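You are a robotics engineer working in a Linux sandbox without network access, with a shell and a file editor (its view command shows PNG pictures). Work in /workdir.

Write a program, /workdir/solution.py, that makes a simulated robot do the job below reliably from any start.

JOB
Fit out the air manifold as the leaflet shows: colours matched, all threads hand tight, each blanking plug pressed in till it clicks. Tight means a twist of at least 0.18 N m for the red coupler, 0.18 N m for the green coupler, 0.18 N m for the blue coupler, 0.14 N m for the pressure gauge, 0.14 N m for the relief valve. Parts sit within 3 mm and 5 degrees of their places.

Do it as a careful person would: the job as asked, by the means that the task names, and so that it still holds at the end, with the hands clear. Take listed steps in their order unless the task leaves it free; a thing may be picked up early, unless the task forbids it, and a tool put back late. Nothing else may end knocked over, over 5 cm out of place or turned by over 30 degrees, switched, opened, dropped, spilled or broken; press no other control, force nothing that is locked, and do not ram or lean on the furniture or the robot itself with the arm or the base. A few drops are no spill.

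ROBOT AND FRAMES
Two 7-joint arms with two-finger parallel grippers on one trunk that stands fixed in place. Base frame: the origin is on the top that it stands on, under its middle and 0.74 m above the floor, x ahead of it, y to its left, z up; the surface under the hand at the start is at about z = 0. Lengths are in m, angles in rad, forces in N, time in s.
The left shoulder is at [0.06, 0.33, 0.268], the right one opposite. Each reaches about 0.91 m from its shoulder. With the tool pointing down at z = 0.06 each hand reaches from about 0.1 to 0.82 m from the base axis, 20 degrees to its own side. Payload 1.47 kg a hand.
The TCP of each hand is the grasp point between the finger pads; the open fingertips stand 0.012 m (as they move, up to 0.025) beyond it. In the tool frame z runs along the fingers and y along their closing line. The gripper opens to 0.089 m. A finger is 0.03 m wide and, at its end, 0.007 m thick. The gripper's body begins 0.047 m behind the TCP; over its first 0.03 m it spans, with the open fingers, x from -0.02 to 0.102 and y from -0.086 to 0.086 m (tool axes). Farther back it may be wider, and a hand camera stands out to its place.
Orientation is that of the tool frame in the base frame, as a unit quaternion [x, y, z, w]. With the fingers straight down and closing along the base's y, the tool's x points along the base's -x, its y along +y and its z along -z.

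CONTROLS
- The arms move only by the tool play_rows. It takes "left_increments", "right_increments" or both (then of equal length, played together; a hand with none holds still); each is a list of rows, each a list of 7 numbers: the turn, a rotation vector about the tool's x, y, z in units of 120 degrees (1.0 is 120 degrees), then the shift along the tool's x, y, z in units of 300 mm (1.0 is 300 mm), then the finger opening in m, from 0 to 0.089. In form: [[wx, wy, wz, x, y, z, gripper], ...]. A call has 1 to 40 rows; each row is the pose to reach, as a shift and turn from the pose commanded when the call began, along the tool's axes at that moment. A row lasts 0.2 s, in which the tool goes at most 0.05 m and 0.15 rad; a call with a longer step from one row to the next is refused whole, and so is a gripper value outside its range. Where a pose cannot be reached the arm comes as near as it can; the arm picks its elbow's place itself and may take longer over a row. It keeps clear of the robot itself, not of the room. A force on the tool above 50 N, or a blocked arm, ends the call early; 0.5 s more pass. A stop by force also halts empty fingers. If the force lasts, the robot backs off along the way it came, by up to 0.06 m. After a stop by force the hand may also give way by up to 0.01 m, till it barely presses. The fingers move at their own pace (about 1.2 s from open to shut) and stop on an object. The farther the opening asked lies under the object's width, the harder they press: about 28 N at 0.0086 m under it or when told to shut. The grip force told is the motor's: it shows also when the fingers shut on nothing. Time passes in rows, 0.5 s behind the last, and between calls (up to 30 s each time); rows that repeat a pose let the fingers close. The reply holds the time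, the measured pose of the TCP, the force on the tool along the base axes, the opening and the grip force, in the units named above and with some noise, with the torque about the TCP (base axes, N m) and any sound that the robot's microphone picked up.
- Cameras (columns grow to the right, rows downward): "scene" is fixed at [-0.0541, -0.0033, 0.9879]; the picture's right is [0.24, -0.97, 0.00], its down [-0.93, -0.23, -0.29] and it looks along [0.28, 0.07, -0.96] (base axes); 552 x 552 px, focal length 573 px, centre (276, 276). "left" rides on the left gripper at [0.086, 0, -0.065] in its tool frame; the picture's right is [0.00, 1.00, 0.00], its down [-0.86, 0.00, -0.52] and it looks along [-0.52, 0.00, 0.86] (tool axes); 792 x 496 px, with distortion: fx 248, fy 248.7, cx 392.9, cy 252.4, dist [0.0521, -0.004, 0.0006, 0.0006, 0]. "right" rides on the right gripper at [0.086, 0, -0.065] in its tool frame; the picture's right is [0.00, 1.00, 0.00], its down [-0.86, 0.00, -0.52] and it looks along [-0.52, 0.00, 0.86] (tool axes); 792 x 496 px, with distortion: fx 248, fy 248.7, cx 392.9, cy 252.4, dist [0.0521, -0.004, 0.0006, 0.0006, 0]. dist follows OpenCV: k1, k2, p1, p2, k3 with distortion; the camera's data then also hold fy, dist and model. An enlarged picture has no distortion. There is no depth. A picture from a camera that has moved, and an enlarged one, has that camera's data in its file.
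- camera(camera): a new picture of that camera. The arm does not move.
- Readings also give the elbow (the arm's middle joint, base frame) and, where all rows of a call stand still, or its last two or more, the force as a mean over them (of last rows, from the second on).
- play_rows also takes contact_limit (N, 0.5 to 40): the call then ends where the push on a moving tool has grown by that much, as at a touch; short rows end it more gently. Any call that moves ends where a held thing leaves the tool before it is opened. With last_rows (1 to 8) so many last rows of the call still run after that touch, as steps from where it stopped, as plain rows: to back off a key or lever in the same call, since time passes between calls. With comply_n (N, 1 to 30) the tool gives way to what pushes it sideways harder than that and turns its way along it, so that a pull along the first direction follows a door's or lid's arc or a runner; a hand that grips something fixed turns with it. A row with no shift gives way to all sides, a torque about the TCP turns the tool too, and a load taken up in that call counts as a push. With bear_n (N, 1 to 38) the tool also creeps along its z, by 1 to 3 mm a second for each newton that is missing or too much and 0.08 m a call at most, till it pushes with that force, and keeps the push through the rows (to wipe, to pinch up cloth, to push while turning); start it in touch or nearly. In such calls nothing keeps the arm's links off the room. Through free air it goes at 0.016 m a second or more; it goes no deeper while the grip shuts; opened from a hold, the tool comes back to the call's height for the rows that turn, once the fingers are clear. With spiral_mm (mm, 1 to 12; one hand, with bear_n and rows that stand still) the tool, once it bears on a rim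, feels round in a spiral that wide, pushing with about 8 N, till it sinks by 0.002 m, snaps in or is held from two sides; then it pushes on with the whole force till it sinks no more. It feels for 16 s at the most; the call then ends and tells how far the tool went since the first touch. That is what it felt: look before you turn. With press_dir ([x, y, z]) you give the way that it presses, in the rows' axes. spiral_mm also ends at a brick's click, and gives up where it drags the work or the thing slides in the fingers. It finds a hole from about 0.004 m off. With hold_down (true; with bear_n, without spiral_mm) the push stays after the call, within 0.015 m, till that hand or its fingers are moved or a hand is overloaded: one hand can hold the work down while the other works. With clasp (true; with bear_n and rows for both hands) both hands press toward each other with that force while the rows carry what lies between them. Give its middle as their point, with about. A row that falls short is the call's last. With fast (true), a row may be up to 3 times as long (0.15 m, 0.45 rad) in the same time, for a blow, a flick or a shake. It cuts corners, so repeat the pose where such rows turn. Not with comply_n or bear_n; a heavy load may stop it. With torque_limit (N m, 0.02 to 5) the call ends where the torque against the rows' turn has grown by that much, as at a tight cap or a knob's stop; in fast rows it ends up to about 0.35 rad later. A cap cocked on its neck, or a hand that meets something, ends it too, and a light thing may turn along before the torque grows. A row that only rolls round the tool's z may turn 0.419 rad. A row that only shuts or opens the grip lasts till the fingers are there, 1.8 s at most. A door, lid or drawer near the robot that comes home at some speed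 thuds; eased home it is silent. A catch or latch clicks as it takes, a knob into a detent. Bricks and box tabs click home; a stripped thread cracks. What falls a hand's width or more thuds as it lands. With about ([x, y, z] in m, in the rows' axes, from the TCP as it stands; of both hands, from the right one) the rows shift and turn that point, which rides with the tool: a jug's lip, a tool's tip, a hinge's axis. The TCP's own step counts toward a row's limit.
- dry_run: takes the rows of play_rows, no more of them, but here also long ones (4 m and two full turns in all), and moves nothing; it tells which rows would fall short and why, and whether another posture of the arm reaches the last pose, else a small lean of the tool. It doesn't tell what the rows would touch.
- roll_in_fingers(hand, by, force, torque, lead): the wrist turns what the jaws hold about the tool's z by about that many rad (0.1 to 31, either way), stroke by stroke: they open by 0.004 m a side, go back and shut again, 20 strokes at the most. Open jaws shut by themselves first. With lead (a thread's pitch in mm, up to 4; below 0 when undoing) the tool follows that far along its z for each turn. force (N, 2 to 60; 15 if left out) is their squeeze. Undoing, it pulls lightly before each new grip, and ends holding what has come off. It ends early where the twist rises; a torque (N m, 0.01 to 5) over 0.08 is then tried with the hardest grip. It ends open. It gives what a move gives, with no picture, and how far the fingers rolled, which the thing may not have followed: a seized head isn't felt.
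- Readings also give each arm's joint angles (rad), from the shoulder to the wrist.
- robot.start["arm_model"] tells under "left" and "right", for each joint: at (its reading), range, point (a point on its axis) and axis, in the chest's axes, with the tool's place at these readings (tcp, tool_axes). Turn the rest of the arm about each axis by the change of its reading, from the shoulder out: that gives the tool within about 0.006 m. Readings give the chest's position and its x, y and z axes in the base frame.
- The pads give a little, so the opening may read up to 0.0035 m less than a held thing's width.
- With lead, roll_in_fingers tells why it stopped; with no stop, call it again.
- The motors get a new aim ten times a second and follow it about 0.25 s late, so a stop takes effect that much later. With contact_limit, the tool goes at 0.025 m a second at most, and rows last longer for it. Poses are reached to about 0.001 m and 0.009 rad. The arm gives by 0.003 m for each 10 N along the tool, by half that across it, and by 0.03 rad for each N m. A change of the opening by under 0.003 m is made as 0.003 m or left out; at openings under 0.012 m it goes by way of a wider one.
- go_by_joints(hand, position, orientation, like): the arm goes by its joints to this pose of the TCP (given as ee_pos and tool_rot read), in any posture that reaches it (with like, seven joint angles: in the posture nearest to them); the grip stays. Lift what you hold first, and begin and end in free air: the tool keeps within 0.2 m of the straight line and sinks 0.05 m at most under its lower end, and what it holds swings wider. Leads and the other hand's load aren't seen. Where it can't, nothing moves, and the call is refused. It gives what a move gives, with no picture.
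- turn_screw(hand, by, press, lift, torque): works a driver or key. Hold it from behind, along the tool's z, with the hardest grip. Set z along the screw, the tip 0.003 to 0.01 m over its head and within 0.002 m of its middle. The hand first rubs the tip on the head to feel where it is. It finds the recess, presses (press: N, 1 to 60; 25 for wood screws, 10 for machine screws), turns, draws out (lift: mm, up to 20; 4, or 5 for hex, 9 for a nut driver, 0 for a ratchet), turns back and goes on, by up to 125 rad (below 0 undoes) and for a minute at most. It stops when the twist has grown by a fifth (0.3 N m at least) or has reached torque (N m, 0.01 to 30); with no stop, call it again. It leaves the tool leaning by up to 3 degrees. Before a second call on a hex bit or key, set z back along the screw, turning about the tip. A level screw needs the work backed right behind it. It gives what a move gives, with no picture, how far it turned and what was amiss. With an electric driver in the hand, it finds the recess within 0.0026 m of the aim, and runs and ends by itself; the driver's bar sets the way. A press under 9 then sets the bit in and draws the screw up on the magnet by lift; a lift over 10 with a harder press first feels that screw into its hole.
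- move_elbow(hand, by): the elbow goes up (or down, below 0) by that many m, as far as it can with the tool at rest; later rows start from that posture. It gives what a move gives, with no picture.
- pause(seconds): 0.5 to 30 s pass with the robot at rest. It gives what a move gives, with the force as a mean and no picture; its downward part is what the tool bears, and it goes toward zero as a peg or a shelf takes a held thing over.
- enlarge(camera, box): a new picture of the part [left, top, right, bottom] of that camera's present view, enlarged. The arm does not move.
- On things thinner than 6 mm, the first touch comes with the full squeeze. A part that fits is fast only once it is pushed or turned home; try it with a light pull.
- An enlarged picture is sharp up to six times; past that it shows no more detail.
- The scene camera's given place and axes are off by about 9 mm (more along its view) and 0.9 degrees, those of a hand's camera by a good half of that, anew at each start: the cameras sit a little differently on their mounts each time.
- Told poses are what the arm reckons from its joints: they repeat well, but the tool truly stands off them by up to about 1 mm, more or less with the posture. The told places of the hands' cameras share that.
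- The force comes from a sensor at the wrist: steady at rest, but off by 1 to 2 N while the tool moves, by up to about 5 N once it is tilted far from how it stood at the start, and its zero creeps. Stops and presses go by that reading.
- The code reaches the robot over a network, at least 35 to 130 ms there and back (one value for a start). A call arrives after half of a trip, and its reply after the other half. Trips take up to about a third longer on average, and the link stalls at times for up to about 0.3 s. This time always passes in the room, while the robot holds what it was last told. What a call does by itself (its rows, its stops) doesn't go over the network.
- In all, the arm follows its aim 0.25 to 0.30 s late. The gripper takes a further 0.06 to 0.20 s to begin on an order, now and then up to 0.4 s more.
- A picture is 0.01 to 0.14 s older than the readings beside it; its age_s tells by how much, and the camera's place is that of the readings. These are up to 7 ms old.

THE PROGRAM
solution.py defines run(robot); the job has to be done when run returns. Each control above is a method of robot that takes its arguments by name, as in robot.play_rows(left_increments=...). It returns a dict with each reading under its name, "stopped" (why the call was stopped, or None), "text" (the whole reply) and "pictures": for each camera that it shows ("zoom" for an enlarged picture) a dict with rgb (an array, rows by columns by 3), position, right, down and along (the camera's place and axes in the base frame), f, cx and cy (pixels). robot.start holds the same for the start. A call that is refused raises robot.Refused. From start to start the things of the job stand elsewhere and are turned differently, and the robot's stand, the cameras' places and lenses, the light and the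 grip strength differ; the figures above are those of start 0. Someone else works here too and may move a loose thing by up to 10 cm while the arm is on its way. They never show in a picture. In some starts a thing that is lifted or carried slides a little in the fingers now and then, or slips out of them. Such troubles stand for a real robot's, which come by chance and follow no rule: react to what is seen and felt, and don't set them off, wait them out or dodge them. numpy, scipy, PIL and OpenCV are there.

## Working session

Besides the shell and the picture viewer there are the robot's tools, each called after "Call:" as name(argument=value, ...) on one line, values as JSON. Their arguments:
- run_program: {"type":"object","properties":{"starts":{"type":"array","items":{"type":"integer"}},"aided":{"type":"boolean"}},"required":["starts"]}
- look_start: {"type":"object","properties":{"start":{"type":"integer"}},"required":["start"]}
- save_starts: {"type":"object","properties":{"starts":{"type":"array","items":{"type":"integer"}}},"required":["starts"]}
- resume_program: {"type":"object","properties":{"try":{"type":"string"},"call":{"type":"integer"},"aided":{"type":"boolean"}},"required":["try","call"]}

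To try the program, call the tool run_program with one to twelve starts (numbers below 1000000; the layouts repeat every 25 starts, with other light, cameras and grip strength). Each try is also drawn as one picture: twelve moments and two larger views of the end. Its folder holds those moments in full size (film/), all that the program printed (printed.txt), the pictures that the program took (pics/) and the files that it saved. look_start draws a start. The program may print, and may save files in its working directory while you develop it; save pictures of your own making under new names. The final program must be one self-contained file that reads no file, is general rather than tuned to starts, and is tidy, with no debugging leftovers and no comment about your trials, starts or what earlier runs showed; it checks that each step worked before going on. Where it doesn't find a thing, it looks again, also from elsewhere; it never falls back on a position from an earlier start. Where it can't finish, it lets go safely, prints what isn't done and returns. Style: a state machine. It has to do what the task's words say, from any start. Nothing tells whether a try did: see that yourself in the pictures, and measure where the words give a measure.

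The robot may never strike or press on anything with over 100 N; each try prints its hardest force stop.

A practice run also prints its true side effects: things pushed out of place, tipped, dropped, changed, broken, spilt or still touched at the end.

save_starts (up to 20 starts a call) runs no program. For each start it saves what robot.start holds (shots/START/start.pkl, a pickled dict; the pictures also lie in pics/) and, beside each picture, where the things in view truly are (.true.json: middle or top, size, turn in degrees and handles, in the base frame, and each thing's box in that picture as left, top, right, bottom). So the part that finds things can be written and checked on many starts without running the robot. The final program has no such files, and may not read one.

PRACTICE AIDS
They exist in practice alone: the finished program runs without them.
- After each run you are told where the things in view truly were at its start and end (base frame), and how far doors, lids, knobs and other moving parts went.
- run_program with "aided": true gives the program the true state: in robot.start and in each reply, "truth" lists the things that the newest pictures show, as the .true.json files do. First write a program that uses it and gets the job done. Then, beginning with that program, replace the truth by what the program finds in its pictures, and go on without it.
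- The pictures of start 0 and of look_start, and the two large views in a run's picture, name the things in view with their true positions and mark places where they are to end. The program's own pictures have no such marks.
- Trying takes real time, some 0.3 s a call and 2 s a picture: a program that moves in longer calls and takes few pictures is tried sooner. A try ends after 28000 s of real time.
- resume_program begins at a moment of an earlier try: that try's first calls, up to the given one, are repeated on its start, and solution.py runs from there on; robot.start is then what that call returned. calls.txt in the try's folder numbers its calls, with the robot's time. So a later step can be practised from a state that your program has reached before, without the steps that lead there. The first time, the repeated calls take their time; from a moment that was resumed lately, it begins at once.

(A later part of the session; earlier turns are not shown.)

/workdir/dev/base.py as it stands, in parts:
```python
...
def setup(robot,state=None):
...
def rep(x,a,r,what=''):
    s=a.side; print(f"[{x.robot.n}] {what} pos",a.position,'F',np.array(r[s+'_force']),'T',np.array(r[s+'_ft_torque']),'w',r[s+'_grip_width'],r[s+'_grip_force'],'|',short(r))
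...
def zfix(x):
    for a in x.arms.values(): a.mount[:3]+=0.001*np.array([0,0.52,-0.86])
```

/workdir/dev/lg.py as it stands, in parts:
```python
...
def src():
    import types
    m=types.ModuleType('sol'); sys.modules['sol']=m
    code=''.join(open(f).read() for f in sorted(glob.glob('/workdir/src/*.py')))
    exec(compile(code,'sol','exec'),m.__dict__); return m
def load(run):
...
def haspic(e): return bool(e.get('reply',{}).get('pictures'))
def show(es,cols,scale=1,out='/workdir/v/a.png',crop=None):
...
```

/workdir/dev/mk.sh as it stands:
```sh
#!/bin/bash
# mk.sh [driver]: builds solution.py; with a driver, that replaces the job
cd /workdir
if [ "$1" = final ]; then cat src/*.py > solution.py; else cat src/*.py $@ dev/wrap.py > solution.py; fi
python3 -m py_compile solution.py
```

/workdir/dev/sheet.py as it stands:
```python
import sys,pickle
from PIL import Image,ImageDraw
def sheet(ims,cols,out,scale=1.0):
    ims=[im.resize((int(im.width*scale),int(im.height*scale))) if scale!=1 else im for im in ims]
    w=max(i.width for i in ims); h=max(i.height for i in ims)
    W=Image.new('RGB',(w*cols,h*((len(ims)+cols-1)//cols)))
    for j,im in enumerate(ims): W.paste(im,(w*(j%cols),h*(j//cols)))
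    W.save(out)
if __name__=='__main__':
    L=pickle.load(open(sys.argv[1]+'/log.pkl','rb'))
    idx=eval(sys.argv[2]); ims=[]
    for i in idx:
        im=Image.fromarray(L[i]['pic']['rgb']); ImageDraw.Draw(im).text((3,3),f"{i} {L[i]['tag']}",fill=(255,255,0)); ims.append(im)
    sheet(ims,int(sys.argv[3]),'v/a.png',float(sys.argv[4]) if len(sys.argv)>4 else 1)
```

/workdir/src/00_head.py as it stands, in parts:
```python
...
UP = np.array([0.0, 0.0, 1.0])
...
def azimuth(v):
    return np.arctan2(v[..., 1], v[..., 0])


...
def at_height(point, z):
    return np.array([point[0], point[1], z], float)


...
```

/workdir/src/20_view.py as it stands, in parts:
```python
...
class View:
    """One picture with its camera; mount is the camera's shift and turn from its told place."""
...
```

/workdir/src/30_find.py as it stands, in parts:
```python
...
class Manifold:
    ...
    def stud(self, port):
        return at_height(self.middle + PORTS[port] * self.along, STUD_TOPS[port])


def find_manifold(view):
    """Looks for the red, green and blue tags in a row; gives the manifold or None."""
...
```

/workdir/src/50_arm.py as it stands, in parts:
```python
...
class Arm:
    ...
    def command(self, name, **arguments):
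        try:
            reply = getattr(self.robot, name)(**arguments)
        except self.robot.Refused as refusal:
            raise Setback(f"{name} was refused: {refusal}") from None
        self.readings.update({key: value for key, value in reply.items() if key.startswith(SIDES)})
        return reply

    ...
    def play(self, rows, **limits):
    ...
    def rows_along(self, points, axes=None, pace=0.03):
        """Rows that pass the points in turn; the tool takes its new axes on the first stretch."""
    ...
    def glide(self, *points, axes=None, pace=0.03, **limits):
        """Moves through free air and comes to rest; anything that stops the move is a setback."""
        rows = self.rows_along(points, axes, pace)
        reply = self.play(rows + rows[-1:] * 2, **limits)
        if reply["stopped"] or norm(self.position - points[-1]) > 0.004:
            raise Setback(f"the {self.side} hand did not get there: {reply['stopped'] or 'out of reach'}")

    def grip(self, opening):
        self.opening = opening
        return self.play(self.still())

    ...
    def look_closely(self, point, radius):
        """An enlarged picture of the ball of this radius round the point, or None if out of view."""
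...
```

View /workdir/v/a.png

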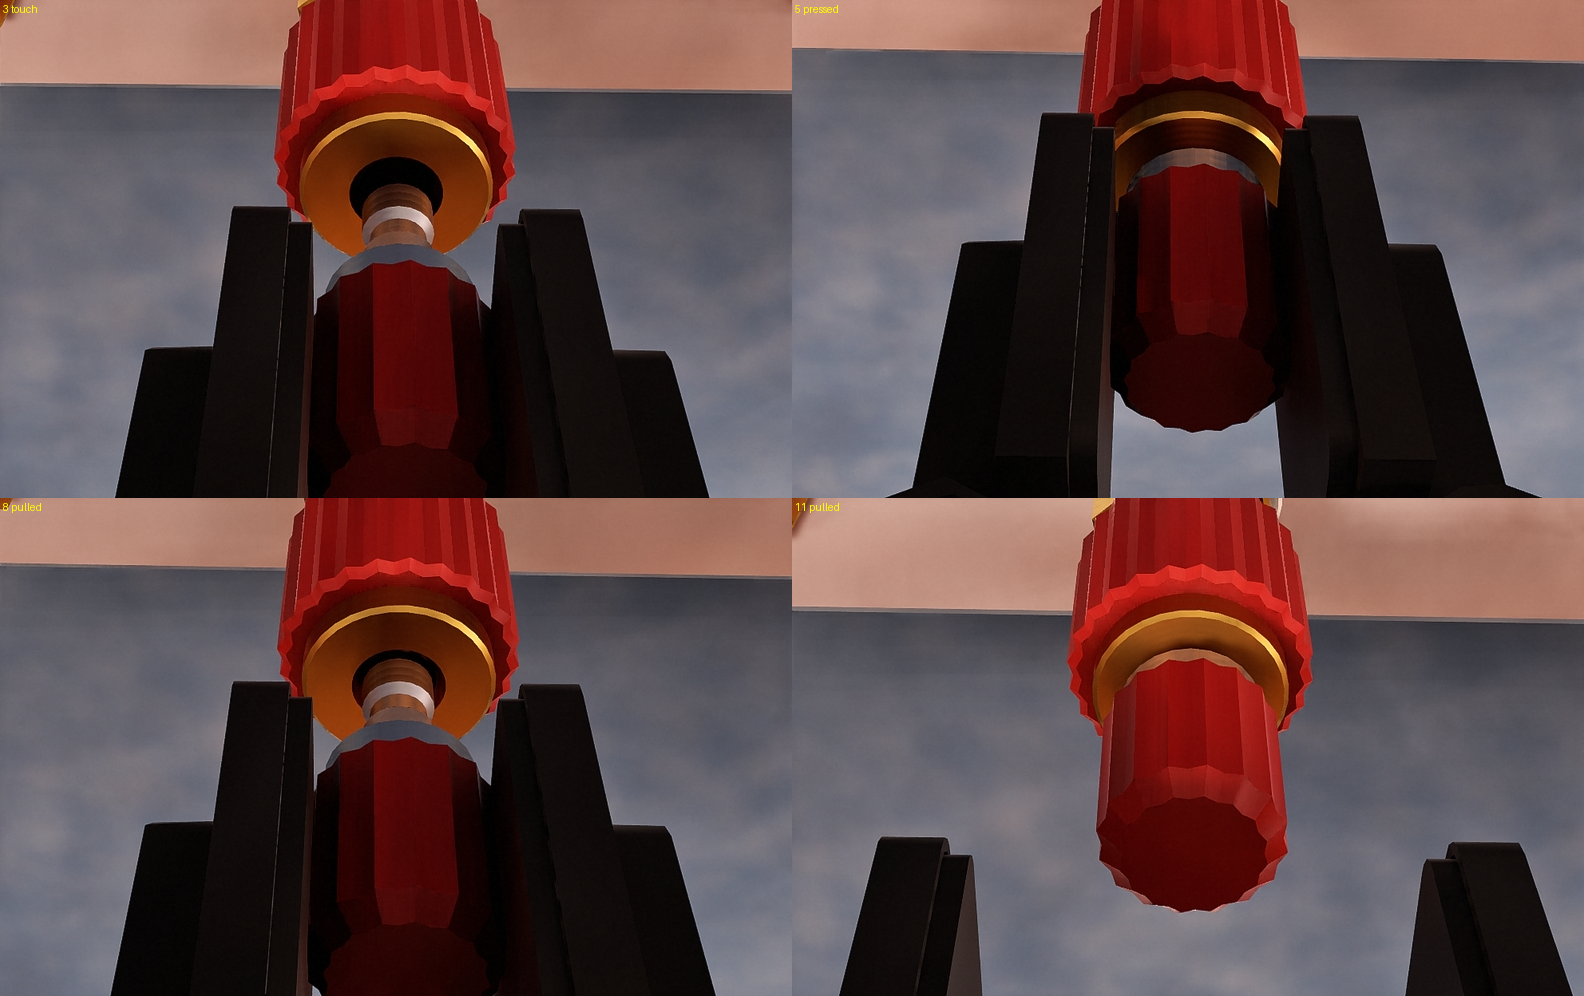

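```bash
cd /workdir && cat > dev/e12.py <<'E'

def run(robot):
    x=setup(robot,'014_start0'); zfix(x); a=x.arms['left']; m=x.bench.manifold; s=m.stud('red')
    r=a.command('pause',seconds=0.5); a.aim=a.position,a.axes; a.opening=0.005; d=0.0057
    for k in range(14):
        r=a.play(a.rows_along([a.aim[0]-0.0012*UP])+a.rows_along([a.aim[0]-0.0012*UP])*2)
        rep(x,a,r,'down')
        if not r['stopped']: a.aim=(z0-0.0012*(k+1)*UP if k else (z0:=a.aim[0]+0.0012*UP)-0.0012*UP),a.aim[1]
        if 'click' in r['text'] or r['stopped']: break
    robot.tag='pressed'; a.look_closely(at_height(s,0.105),0.025)
    r=a.command('pause',seconds=0.5); rep(x,a,r,'pause')
    r=a.play(a.rows_along([a.position+0.006*UP],pace=0.0005),contact_limit=40); rep(x,a,r,'pull')
    robot.tag='pulled'; a.look_closely(at_height(s,0.105),0.025)
    a.grip(0.036);  a.glide(at_height(s,0.16)); a.look_closely(at_height(s,0.105),0.025)
E
dev/mk.sh dev/base.py dev/e12.py
```

```text
(no output)
```

Call:
resume_program(try="019_start0", call=199)

```text
start 0: the program ran to its end; ended at 349 s after 21 calls; force stops 0; side effects: none; picture: runs/020_start0/film.png
truly, at the start (base frame, m): sealing ring middle [0.263, 0.385, 0.015], turned -114.0 degrees; sealing ring middle [0.231, 0.312, 0.015], turned -114.0 degrees; sealing ring middle [0.212, -0.199, 0.015], turned -55.0 degrees; red coupler middle [0.291, 0.285, 0.028], turned -114.0 degrees; red blanking plug middle [0.352, 0.259, 0.027], turned -114.0 degrees; green coupler middle [0.266, -0.162, 0.028], turned -55.0 degrees; green blanking plug middle [0.321, -0.124, 0.027], turned -55.0 degrees; blue coupler middle [0.312, -0.227, 0.028], turned -55.0 degrees; blue blanking plug middle [0.366, -0.19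, 0.027], turned -55.0 degrees; pressure gauge middle [0.366, 0.342, 0.024], turned -114.0 degrees; relief valve middle [0.258, -0.265, 0.029], turned -55.0 degrees; leaflet middle [0.562, 0.105, 0.133], turned -86.0 degrees; parts board middle [0.289, -0.195, 0.011], turned -55.0 degrees; parts board middle [0.307, 0.322, 0.011], turned -114.0 degrees
truly, at the end (base frame, m): sealing ring middle [0.195, 0.083, 0.048], turned 31.0 degrees; sealing ring middle [0.231, 0.312, 0.015], turned -114.0 degrees; sealing ring middle [0.212, -0.199, 0.015], turned -55.0 degrees; red coupler middle [0.195, 0.082, 0.073], turned 131.0 degrees; red blanking plug middle [0.195, 0.082, 0.101], turned -164.0 degrees; green coupler middle [0.266, -0.162, 0.028], turned -55.0 degrees; green blanking plug middle [0.321, -0.124, 0.027], turned -55.0 degrees; blue coupler middle [0.312, -0.227, 0.028], turned -55.0 degrees; blue blanking plug middle [0.366, -0.19, 0.027], turned -55.0 degrees; pressure gauge middle [0.366, 0.342, 0.024], turned -114.0 degrees; relief valve middle [0.258, -0.265, 0.029], turned -55.0 degrees; parts board middle [0.307, 0.322, 0.011], turned -114.0 degrees; parts board middle [0.289, -0.195, 0.011], turned -55.0 degrees; leaflet middle [0.562, 0.105, 0.133], turned -86.0 degrees
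s z of: [1.92, -5.934]
[5] down pos [0.1937 0.082  0.1268] F [-2.9  5.4 12.8] T [ 0.23  0.11 -0.01] w 0.0179 27.5 | left joints allow a turn about the tool's z of: [1.92, -5.934]
[6] down pos [0.1937 0.082  0.1268] F [-3.5  6.6 15.2] T [ 0.29  0.13 -0.01] w 0.0179 27.8 | left joints allow a turn about the tool's z of: [1.745, -5.934]
[7] down pos [0.1937 0.0819 0.1267] F [-4.2  7.7 17.6] T [ 0.32  0.15 -0.01] w 0.0179 28.0 | left joints allow a turn about the tool's z of: [1.745, -5.934]
[8] down pos [0.1937 0.0819 0.1267] F [-5.   8.8 20.1] T [ 0.37  0.14 -0.01] w 0.0179 27.9 | left joints allow a turn about the tool's z of: [1.745, -5.934]
[9] down pos [0.1937 0.0819 0.1267] F [-5.6 10.1 22.6] T [0.36 0.14 0.  ] w 0.0179 27.6 | left joints allow a turn about the tool's z of: [1.745, -5.934]
[10] down pos [0.1938 0.0819 0.1266] F [-6.8 12.8 27.7] T [ 0.38  0.16 -0.01] w 0.0179 27.8 | left joints allow a turn about the tool's z of: [1.745, -5.934]
[11] down pos [0.1941 0.0817 0.1263] F [-6.5 13.5 29.1] T [ 0.4   0.14 -0.01] w 0.0179 28.1 | left joints allow a turn about the tool's z of: [1.745, -5.934]
[12] down pos [0.1945 0.0819 0.1255] F [-6.9 14.6 30.7] T [0.35 0.1  0.  ] w 0.0179 27.7 | left joints allow a turn about the tool's z of: [1.745, -5.934]
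[13] down pos [0.1942 0.0819 0.1242] F [-8.1 13.3 30.1] T [0.41 0.05 0.05] w 0.0179 28.4 | left joints allow a turn about the tool's z of: [1.745, -5.934] | heard: snap
[14] down pos [0.1942 0.0819 0.124 ] F [-8.5 14.  32. ] T [0.44 0.08 0.08] w 0.0179 27.9 | left joints allow a turn about the tool's z of: [1.745, -5.934]
[15] down pos [0.1946 0.0819 0.1221] F [-7.1 13.5 30.9] T [0.41 0.04 0.04] w 0.0175 28.0 | left joints allow a turn about the tool's z of: [1.745, -5.934]
[17] pause pos [0.1946 0.0819 0.122 ] F [-7.3 13.5 30.8] T [0.42 0.02 0.08] w 0.0175 27.2 | 
[18] pull pos [0.1946 0.0821 0.122 ] F [  3.2  -5.5 -13.8] T [ 0.   -0.15  0.  ] w 0.0175 28.3 | left joints allow a turn about the tool's z of: [1.92, -5.934]
Traceback (most recent call last):
  File "solution.py", line 767, in run
    try: _run(SPY)
         ~~~~^^^^^
  File "solution.py", line 741, in run
    a.grip(0.036);  a.glide(at_height(s,0.16)); a.look_closely(at_height(s,0.105),0.025)
                    ~~~~~~~^^^^^^^^^^^^^^^^^^^
  File "solution.py", line 593, in glide
    raise Setback(f"the {self.side} hand did not get there: {reply['stopped'] or 'out of reach'}")
<run_path>.Setback: the left hand did not get there: out of reach
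```

```bash
cd /workdir/dev && cat layouts.py | head -40; python3 - <<'E'
from lg import *
import json
S=src(); np.set_printoptions(precision=3,suppress=True,linewidth=200)
for s in range(25):
    st=pickle.load(open(f'../shots/{s}/start.pkl','rb'))
    ms={c:S.find_manifold(S.View(st['pictures'][c])) for c in ('left','right','scene')}
    th={}
    for f in glob.glob(f'../shots/{s}/pics/*.true.json'):
        j=json.load(open(f)); j=j if isinstance(j,list) else j.get('things',j)
        for t in j: th[(t['name'],tuple(t['centre']))]=t
    m=next((m for m in ms.values() if m),None)
    print(s,''.join(c[0] if v else '-' for c,v in ms.items()),end=' ')
    if m is None: print(); continue
    loc=lambda p:np.array([(p-m.middle)@m.along,(p-m.middle)@m.back])
    print(m.middle[:2],round(np.degrees(S.azimuth(m.back))),end=' ')
    ps=np.array([loc(np.array(t['centre'])) for t in th.values() if t['name'] not in('leaflet','parts board') and t['size'][2]<0.06])
    print(len(ps),'along',abs(ps[:,0]).min().round(2),abs(ps[:,0]).max().round(2),'depth',ps[:,1].min().round(2),ps[:,1].max().round(2),end=' ')
    for t in th.values():
        if t['size'][2]>0.06: print('|',t['name'][:8],loc(np.array(t['centre'])),round(t['yaw']+90-np.degrees(S.azimuth(m.back))) if t['name']=='leaflet' else t['size'],end=' ')
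    print()
E
```

```text
from cam import *
import pickle,json
np.set_printoptions(precision=3,suppress=True,linewidth=200)
def tags(v):
    hsv=cv2.cvtColor(v.rgb,cv2.COLOR_RGB2HSV).astype(int); h,s,val=hsv[...,0],hsv[...,1],hsv[...,2]
    out={}
    for n,m in dict(r=((h<6)|(h>170))&(s>110),g=(h>45)&(h<85)&(s>70),b=(h>105)&(h<128)&(s>110)).items():
        k,lab,st,ce=cv2.connectedComponentsWithStats((m&(val>40)).astype(np.uint8))
        out[n]=[v.on_plane(ce[i],0.04) for i in range(1,k) if 6<st[i,4]<3000]
    best=None
    for r in out['r']:
        for g in out['g']:
            if abs(np.linalg.norm(r-g)-0.0625)>0.012: continue
            for b in out['b']:
                e=np.linalg.norm(r+b-2*g)+abs(np.linalg.norm(r-g)-0.0625)
                if e<0.015 and g[0]<0.4 and r[1]>b[1] and (best is None or e<best[0]): best=(e,g,(r-b)/np.linalg.norm(r-b))
    return best
LAY={}
for i in range(25):
    d=pickle.load(open(f'../shots/{i}/start.pkl','rb')); th={}
    for c in ('scene','left','right'):
        for t in json.load(open(f'../shots/{i}/pics/000_{c}.true.json'))['things']: th[(t['name'],tuple(t['centre']))]=t
    b=None
    for c in ('scene','left','right'):
        b=b or tags(View(d['pictures'][c]))
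    st=None
    if b:
        u=b[2]; n=np.array([u[1],-u[0],0]); g=b[1]+0.018*n; st=np.array([g+u*k for k in (0.135,0.0625,0,-0.0625,-0.135)])
    parts=[(t['name'],np.array(t['centre'])) for t in th.values() if t['name'] not in('leaflet','parts board','can of leak finder')]
    LAY[i]=dict(studs=st,parts=parts)
    dist=lambda P:min(np.hypot(P[0]-.06,P[1]-.33),np.hypot(P[0]-.06,P[1]+.33))
    print(i,len(parts),None if st is None else (st[0,:2],st[4,:2],round(np.degrees(np.arctan2(u[1],u[0]))),'min arm d %.3f'%min(map(dist,st)),'mast %.3f'%min(np.hypot(*P[:2]) for P in st)),'parts arm %.3f mast %.3f'%(min(dist(p) for n,p in parts),min(np.hypot(*p[:2]) for n,p in parts)))
pickle.dump(LAY,open('lay.pkl','wb'))
0 --s [0.186 0.022] 1 11 along 0.15 0.36 depth 0.02 0.18 | leaflet [0.08  0.377] 3 
1 --- 
2 l-- [0.199 0.233] 0 10 along 0.26 0.39 depth -0.08 0.1 | leaflet [0.029 0.271] 9 
3 --s [0.202 0.038] 1 11 along 0.19 0.34 depth -0.03 0.22 | leaflet [-0.006  0.383] -2 
4 --s [0.198 0.009] 0 11 along 0.17 0.3 depth 0.02 0.23 | leaflet [0.011 0.378] 0 
5 --s [0.182 0.111] 0 11 along 0.16 0.39 depth -0.07 0.23 | leaflet [-0.073  0.324] -15 
6 --s [ 0.189 -0.06 ] 0 11 along 0.23 0.37 depth -0.03 0.21 | leaflet [-0.07  0.38] 1 
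7 --s [ 0.195 -0.175] 0 11 along 0.24 0.4 depth -0.08 0.23 | leaflet [0.071 0.368] -7 
8 --s [0.193 0.027] 1 11 along 0.21 0.34 depth -0.02 0.17 | leaflet [-0.001  0.388] -1 
9 --s [0.188 0.119] 0 11 along 0.19 0.35 depth -0.08 0.13 | leaflet [-0.012  0.372] -3 
10 --s [0.179 0.009] 0 11 along 0.22 0.33 depth 0.04 0.22 | leaflet [0.013 0.401] 0 
11 --s [0.201 0.   ] 0 11 along 0.21 0.44 depth -0.01 0.14 | leaflet [0.078 0.316] 1 
12 -rs [0.189 0.019] 0 11 along 0.24 0.36 depth -0.01 0.13 | leaflet [0.088 0.361] 10 
13 --s [0.215 0.034] 0 11 along 0.2 0.41 depth -0.01 0.16 | leaflet [-0.086  0.341] 2 
14 --- 
15 --s [0.189 0.02 ] 0 11 along 0.26 0.4 depth -0.01 0.18 | leaflet [-0.09   0.325] 6 
16 --s [0.177 0.035] 1 11 along 0.2 0.34 depth 0.06 0.23 | leaflet [0.056 0.406] -3 
17 --s [0.214 0.022] 0 11 along 0.25 0.38 depth -0.0 0.19 | leaflet [0.078 0.336] 3 
18 --s [0.191 0.026] 0 11 along 0.22 0.36 depth 0.04 0.2 | leaflet [-0.012  0.392] -1 
19 l-- [0.191 0.238] -1 11 along 0.23 0.4 depth -0.08 0.08 | leaflet [-0.089  0.308] 22 
20 l-s [0.197 0.123] -1 11 along 0.25 0.39 depth -0.12 0.2 | leaflet [-0.119  0.334] -4 
21 --- 
22 --s [0.193 0.037] 0 11 along 0.23 0.33 depth -0.01 0.21 | leaflet [0.07  0.348] 2 
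23 --s [0.205 0.005] 0 11 along 0.22 0.37 depth 0.01 0.16 | leaflet [0.036 0.361] 1 
24 --s [ 0.196 -0.173] 1 10 along 0.15 0.37 depth -0.09 0.21 | leaflet [0.017 0.379] -2 
```

```bash
cd /workdir/dev && python3 -c "
from lg import *
es=[]
for r in ('013_start0','013_start3','013_start4'): es+=[e for e in load(r) if e['tag']=='survey' and haspic(e)]
show(es,2,1)
"
```

```text
(no output)
```

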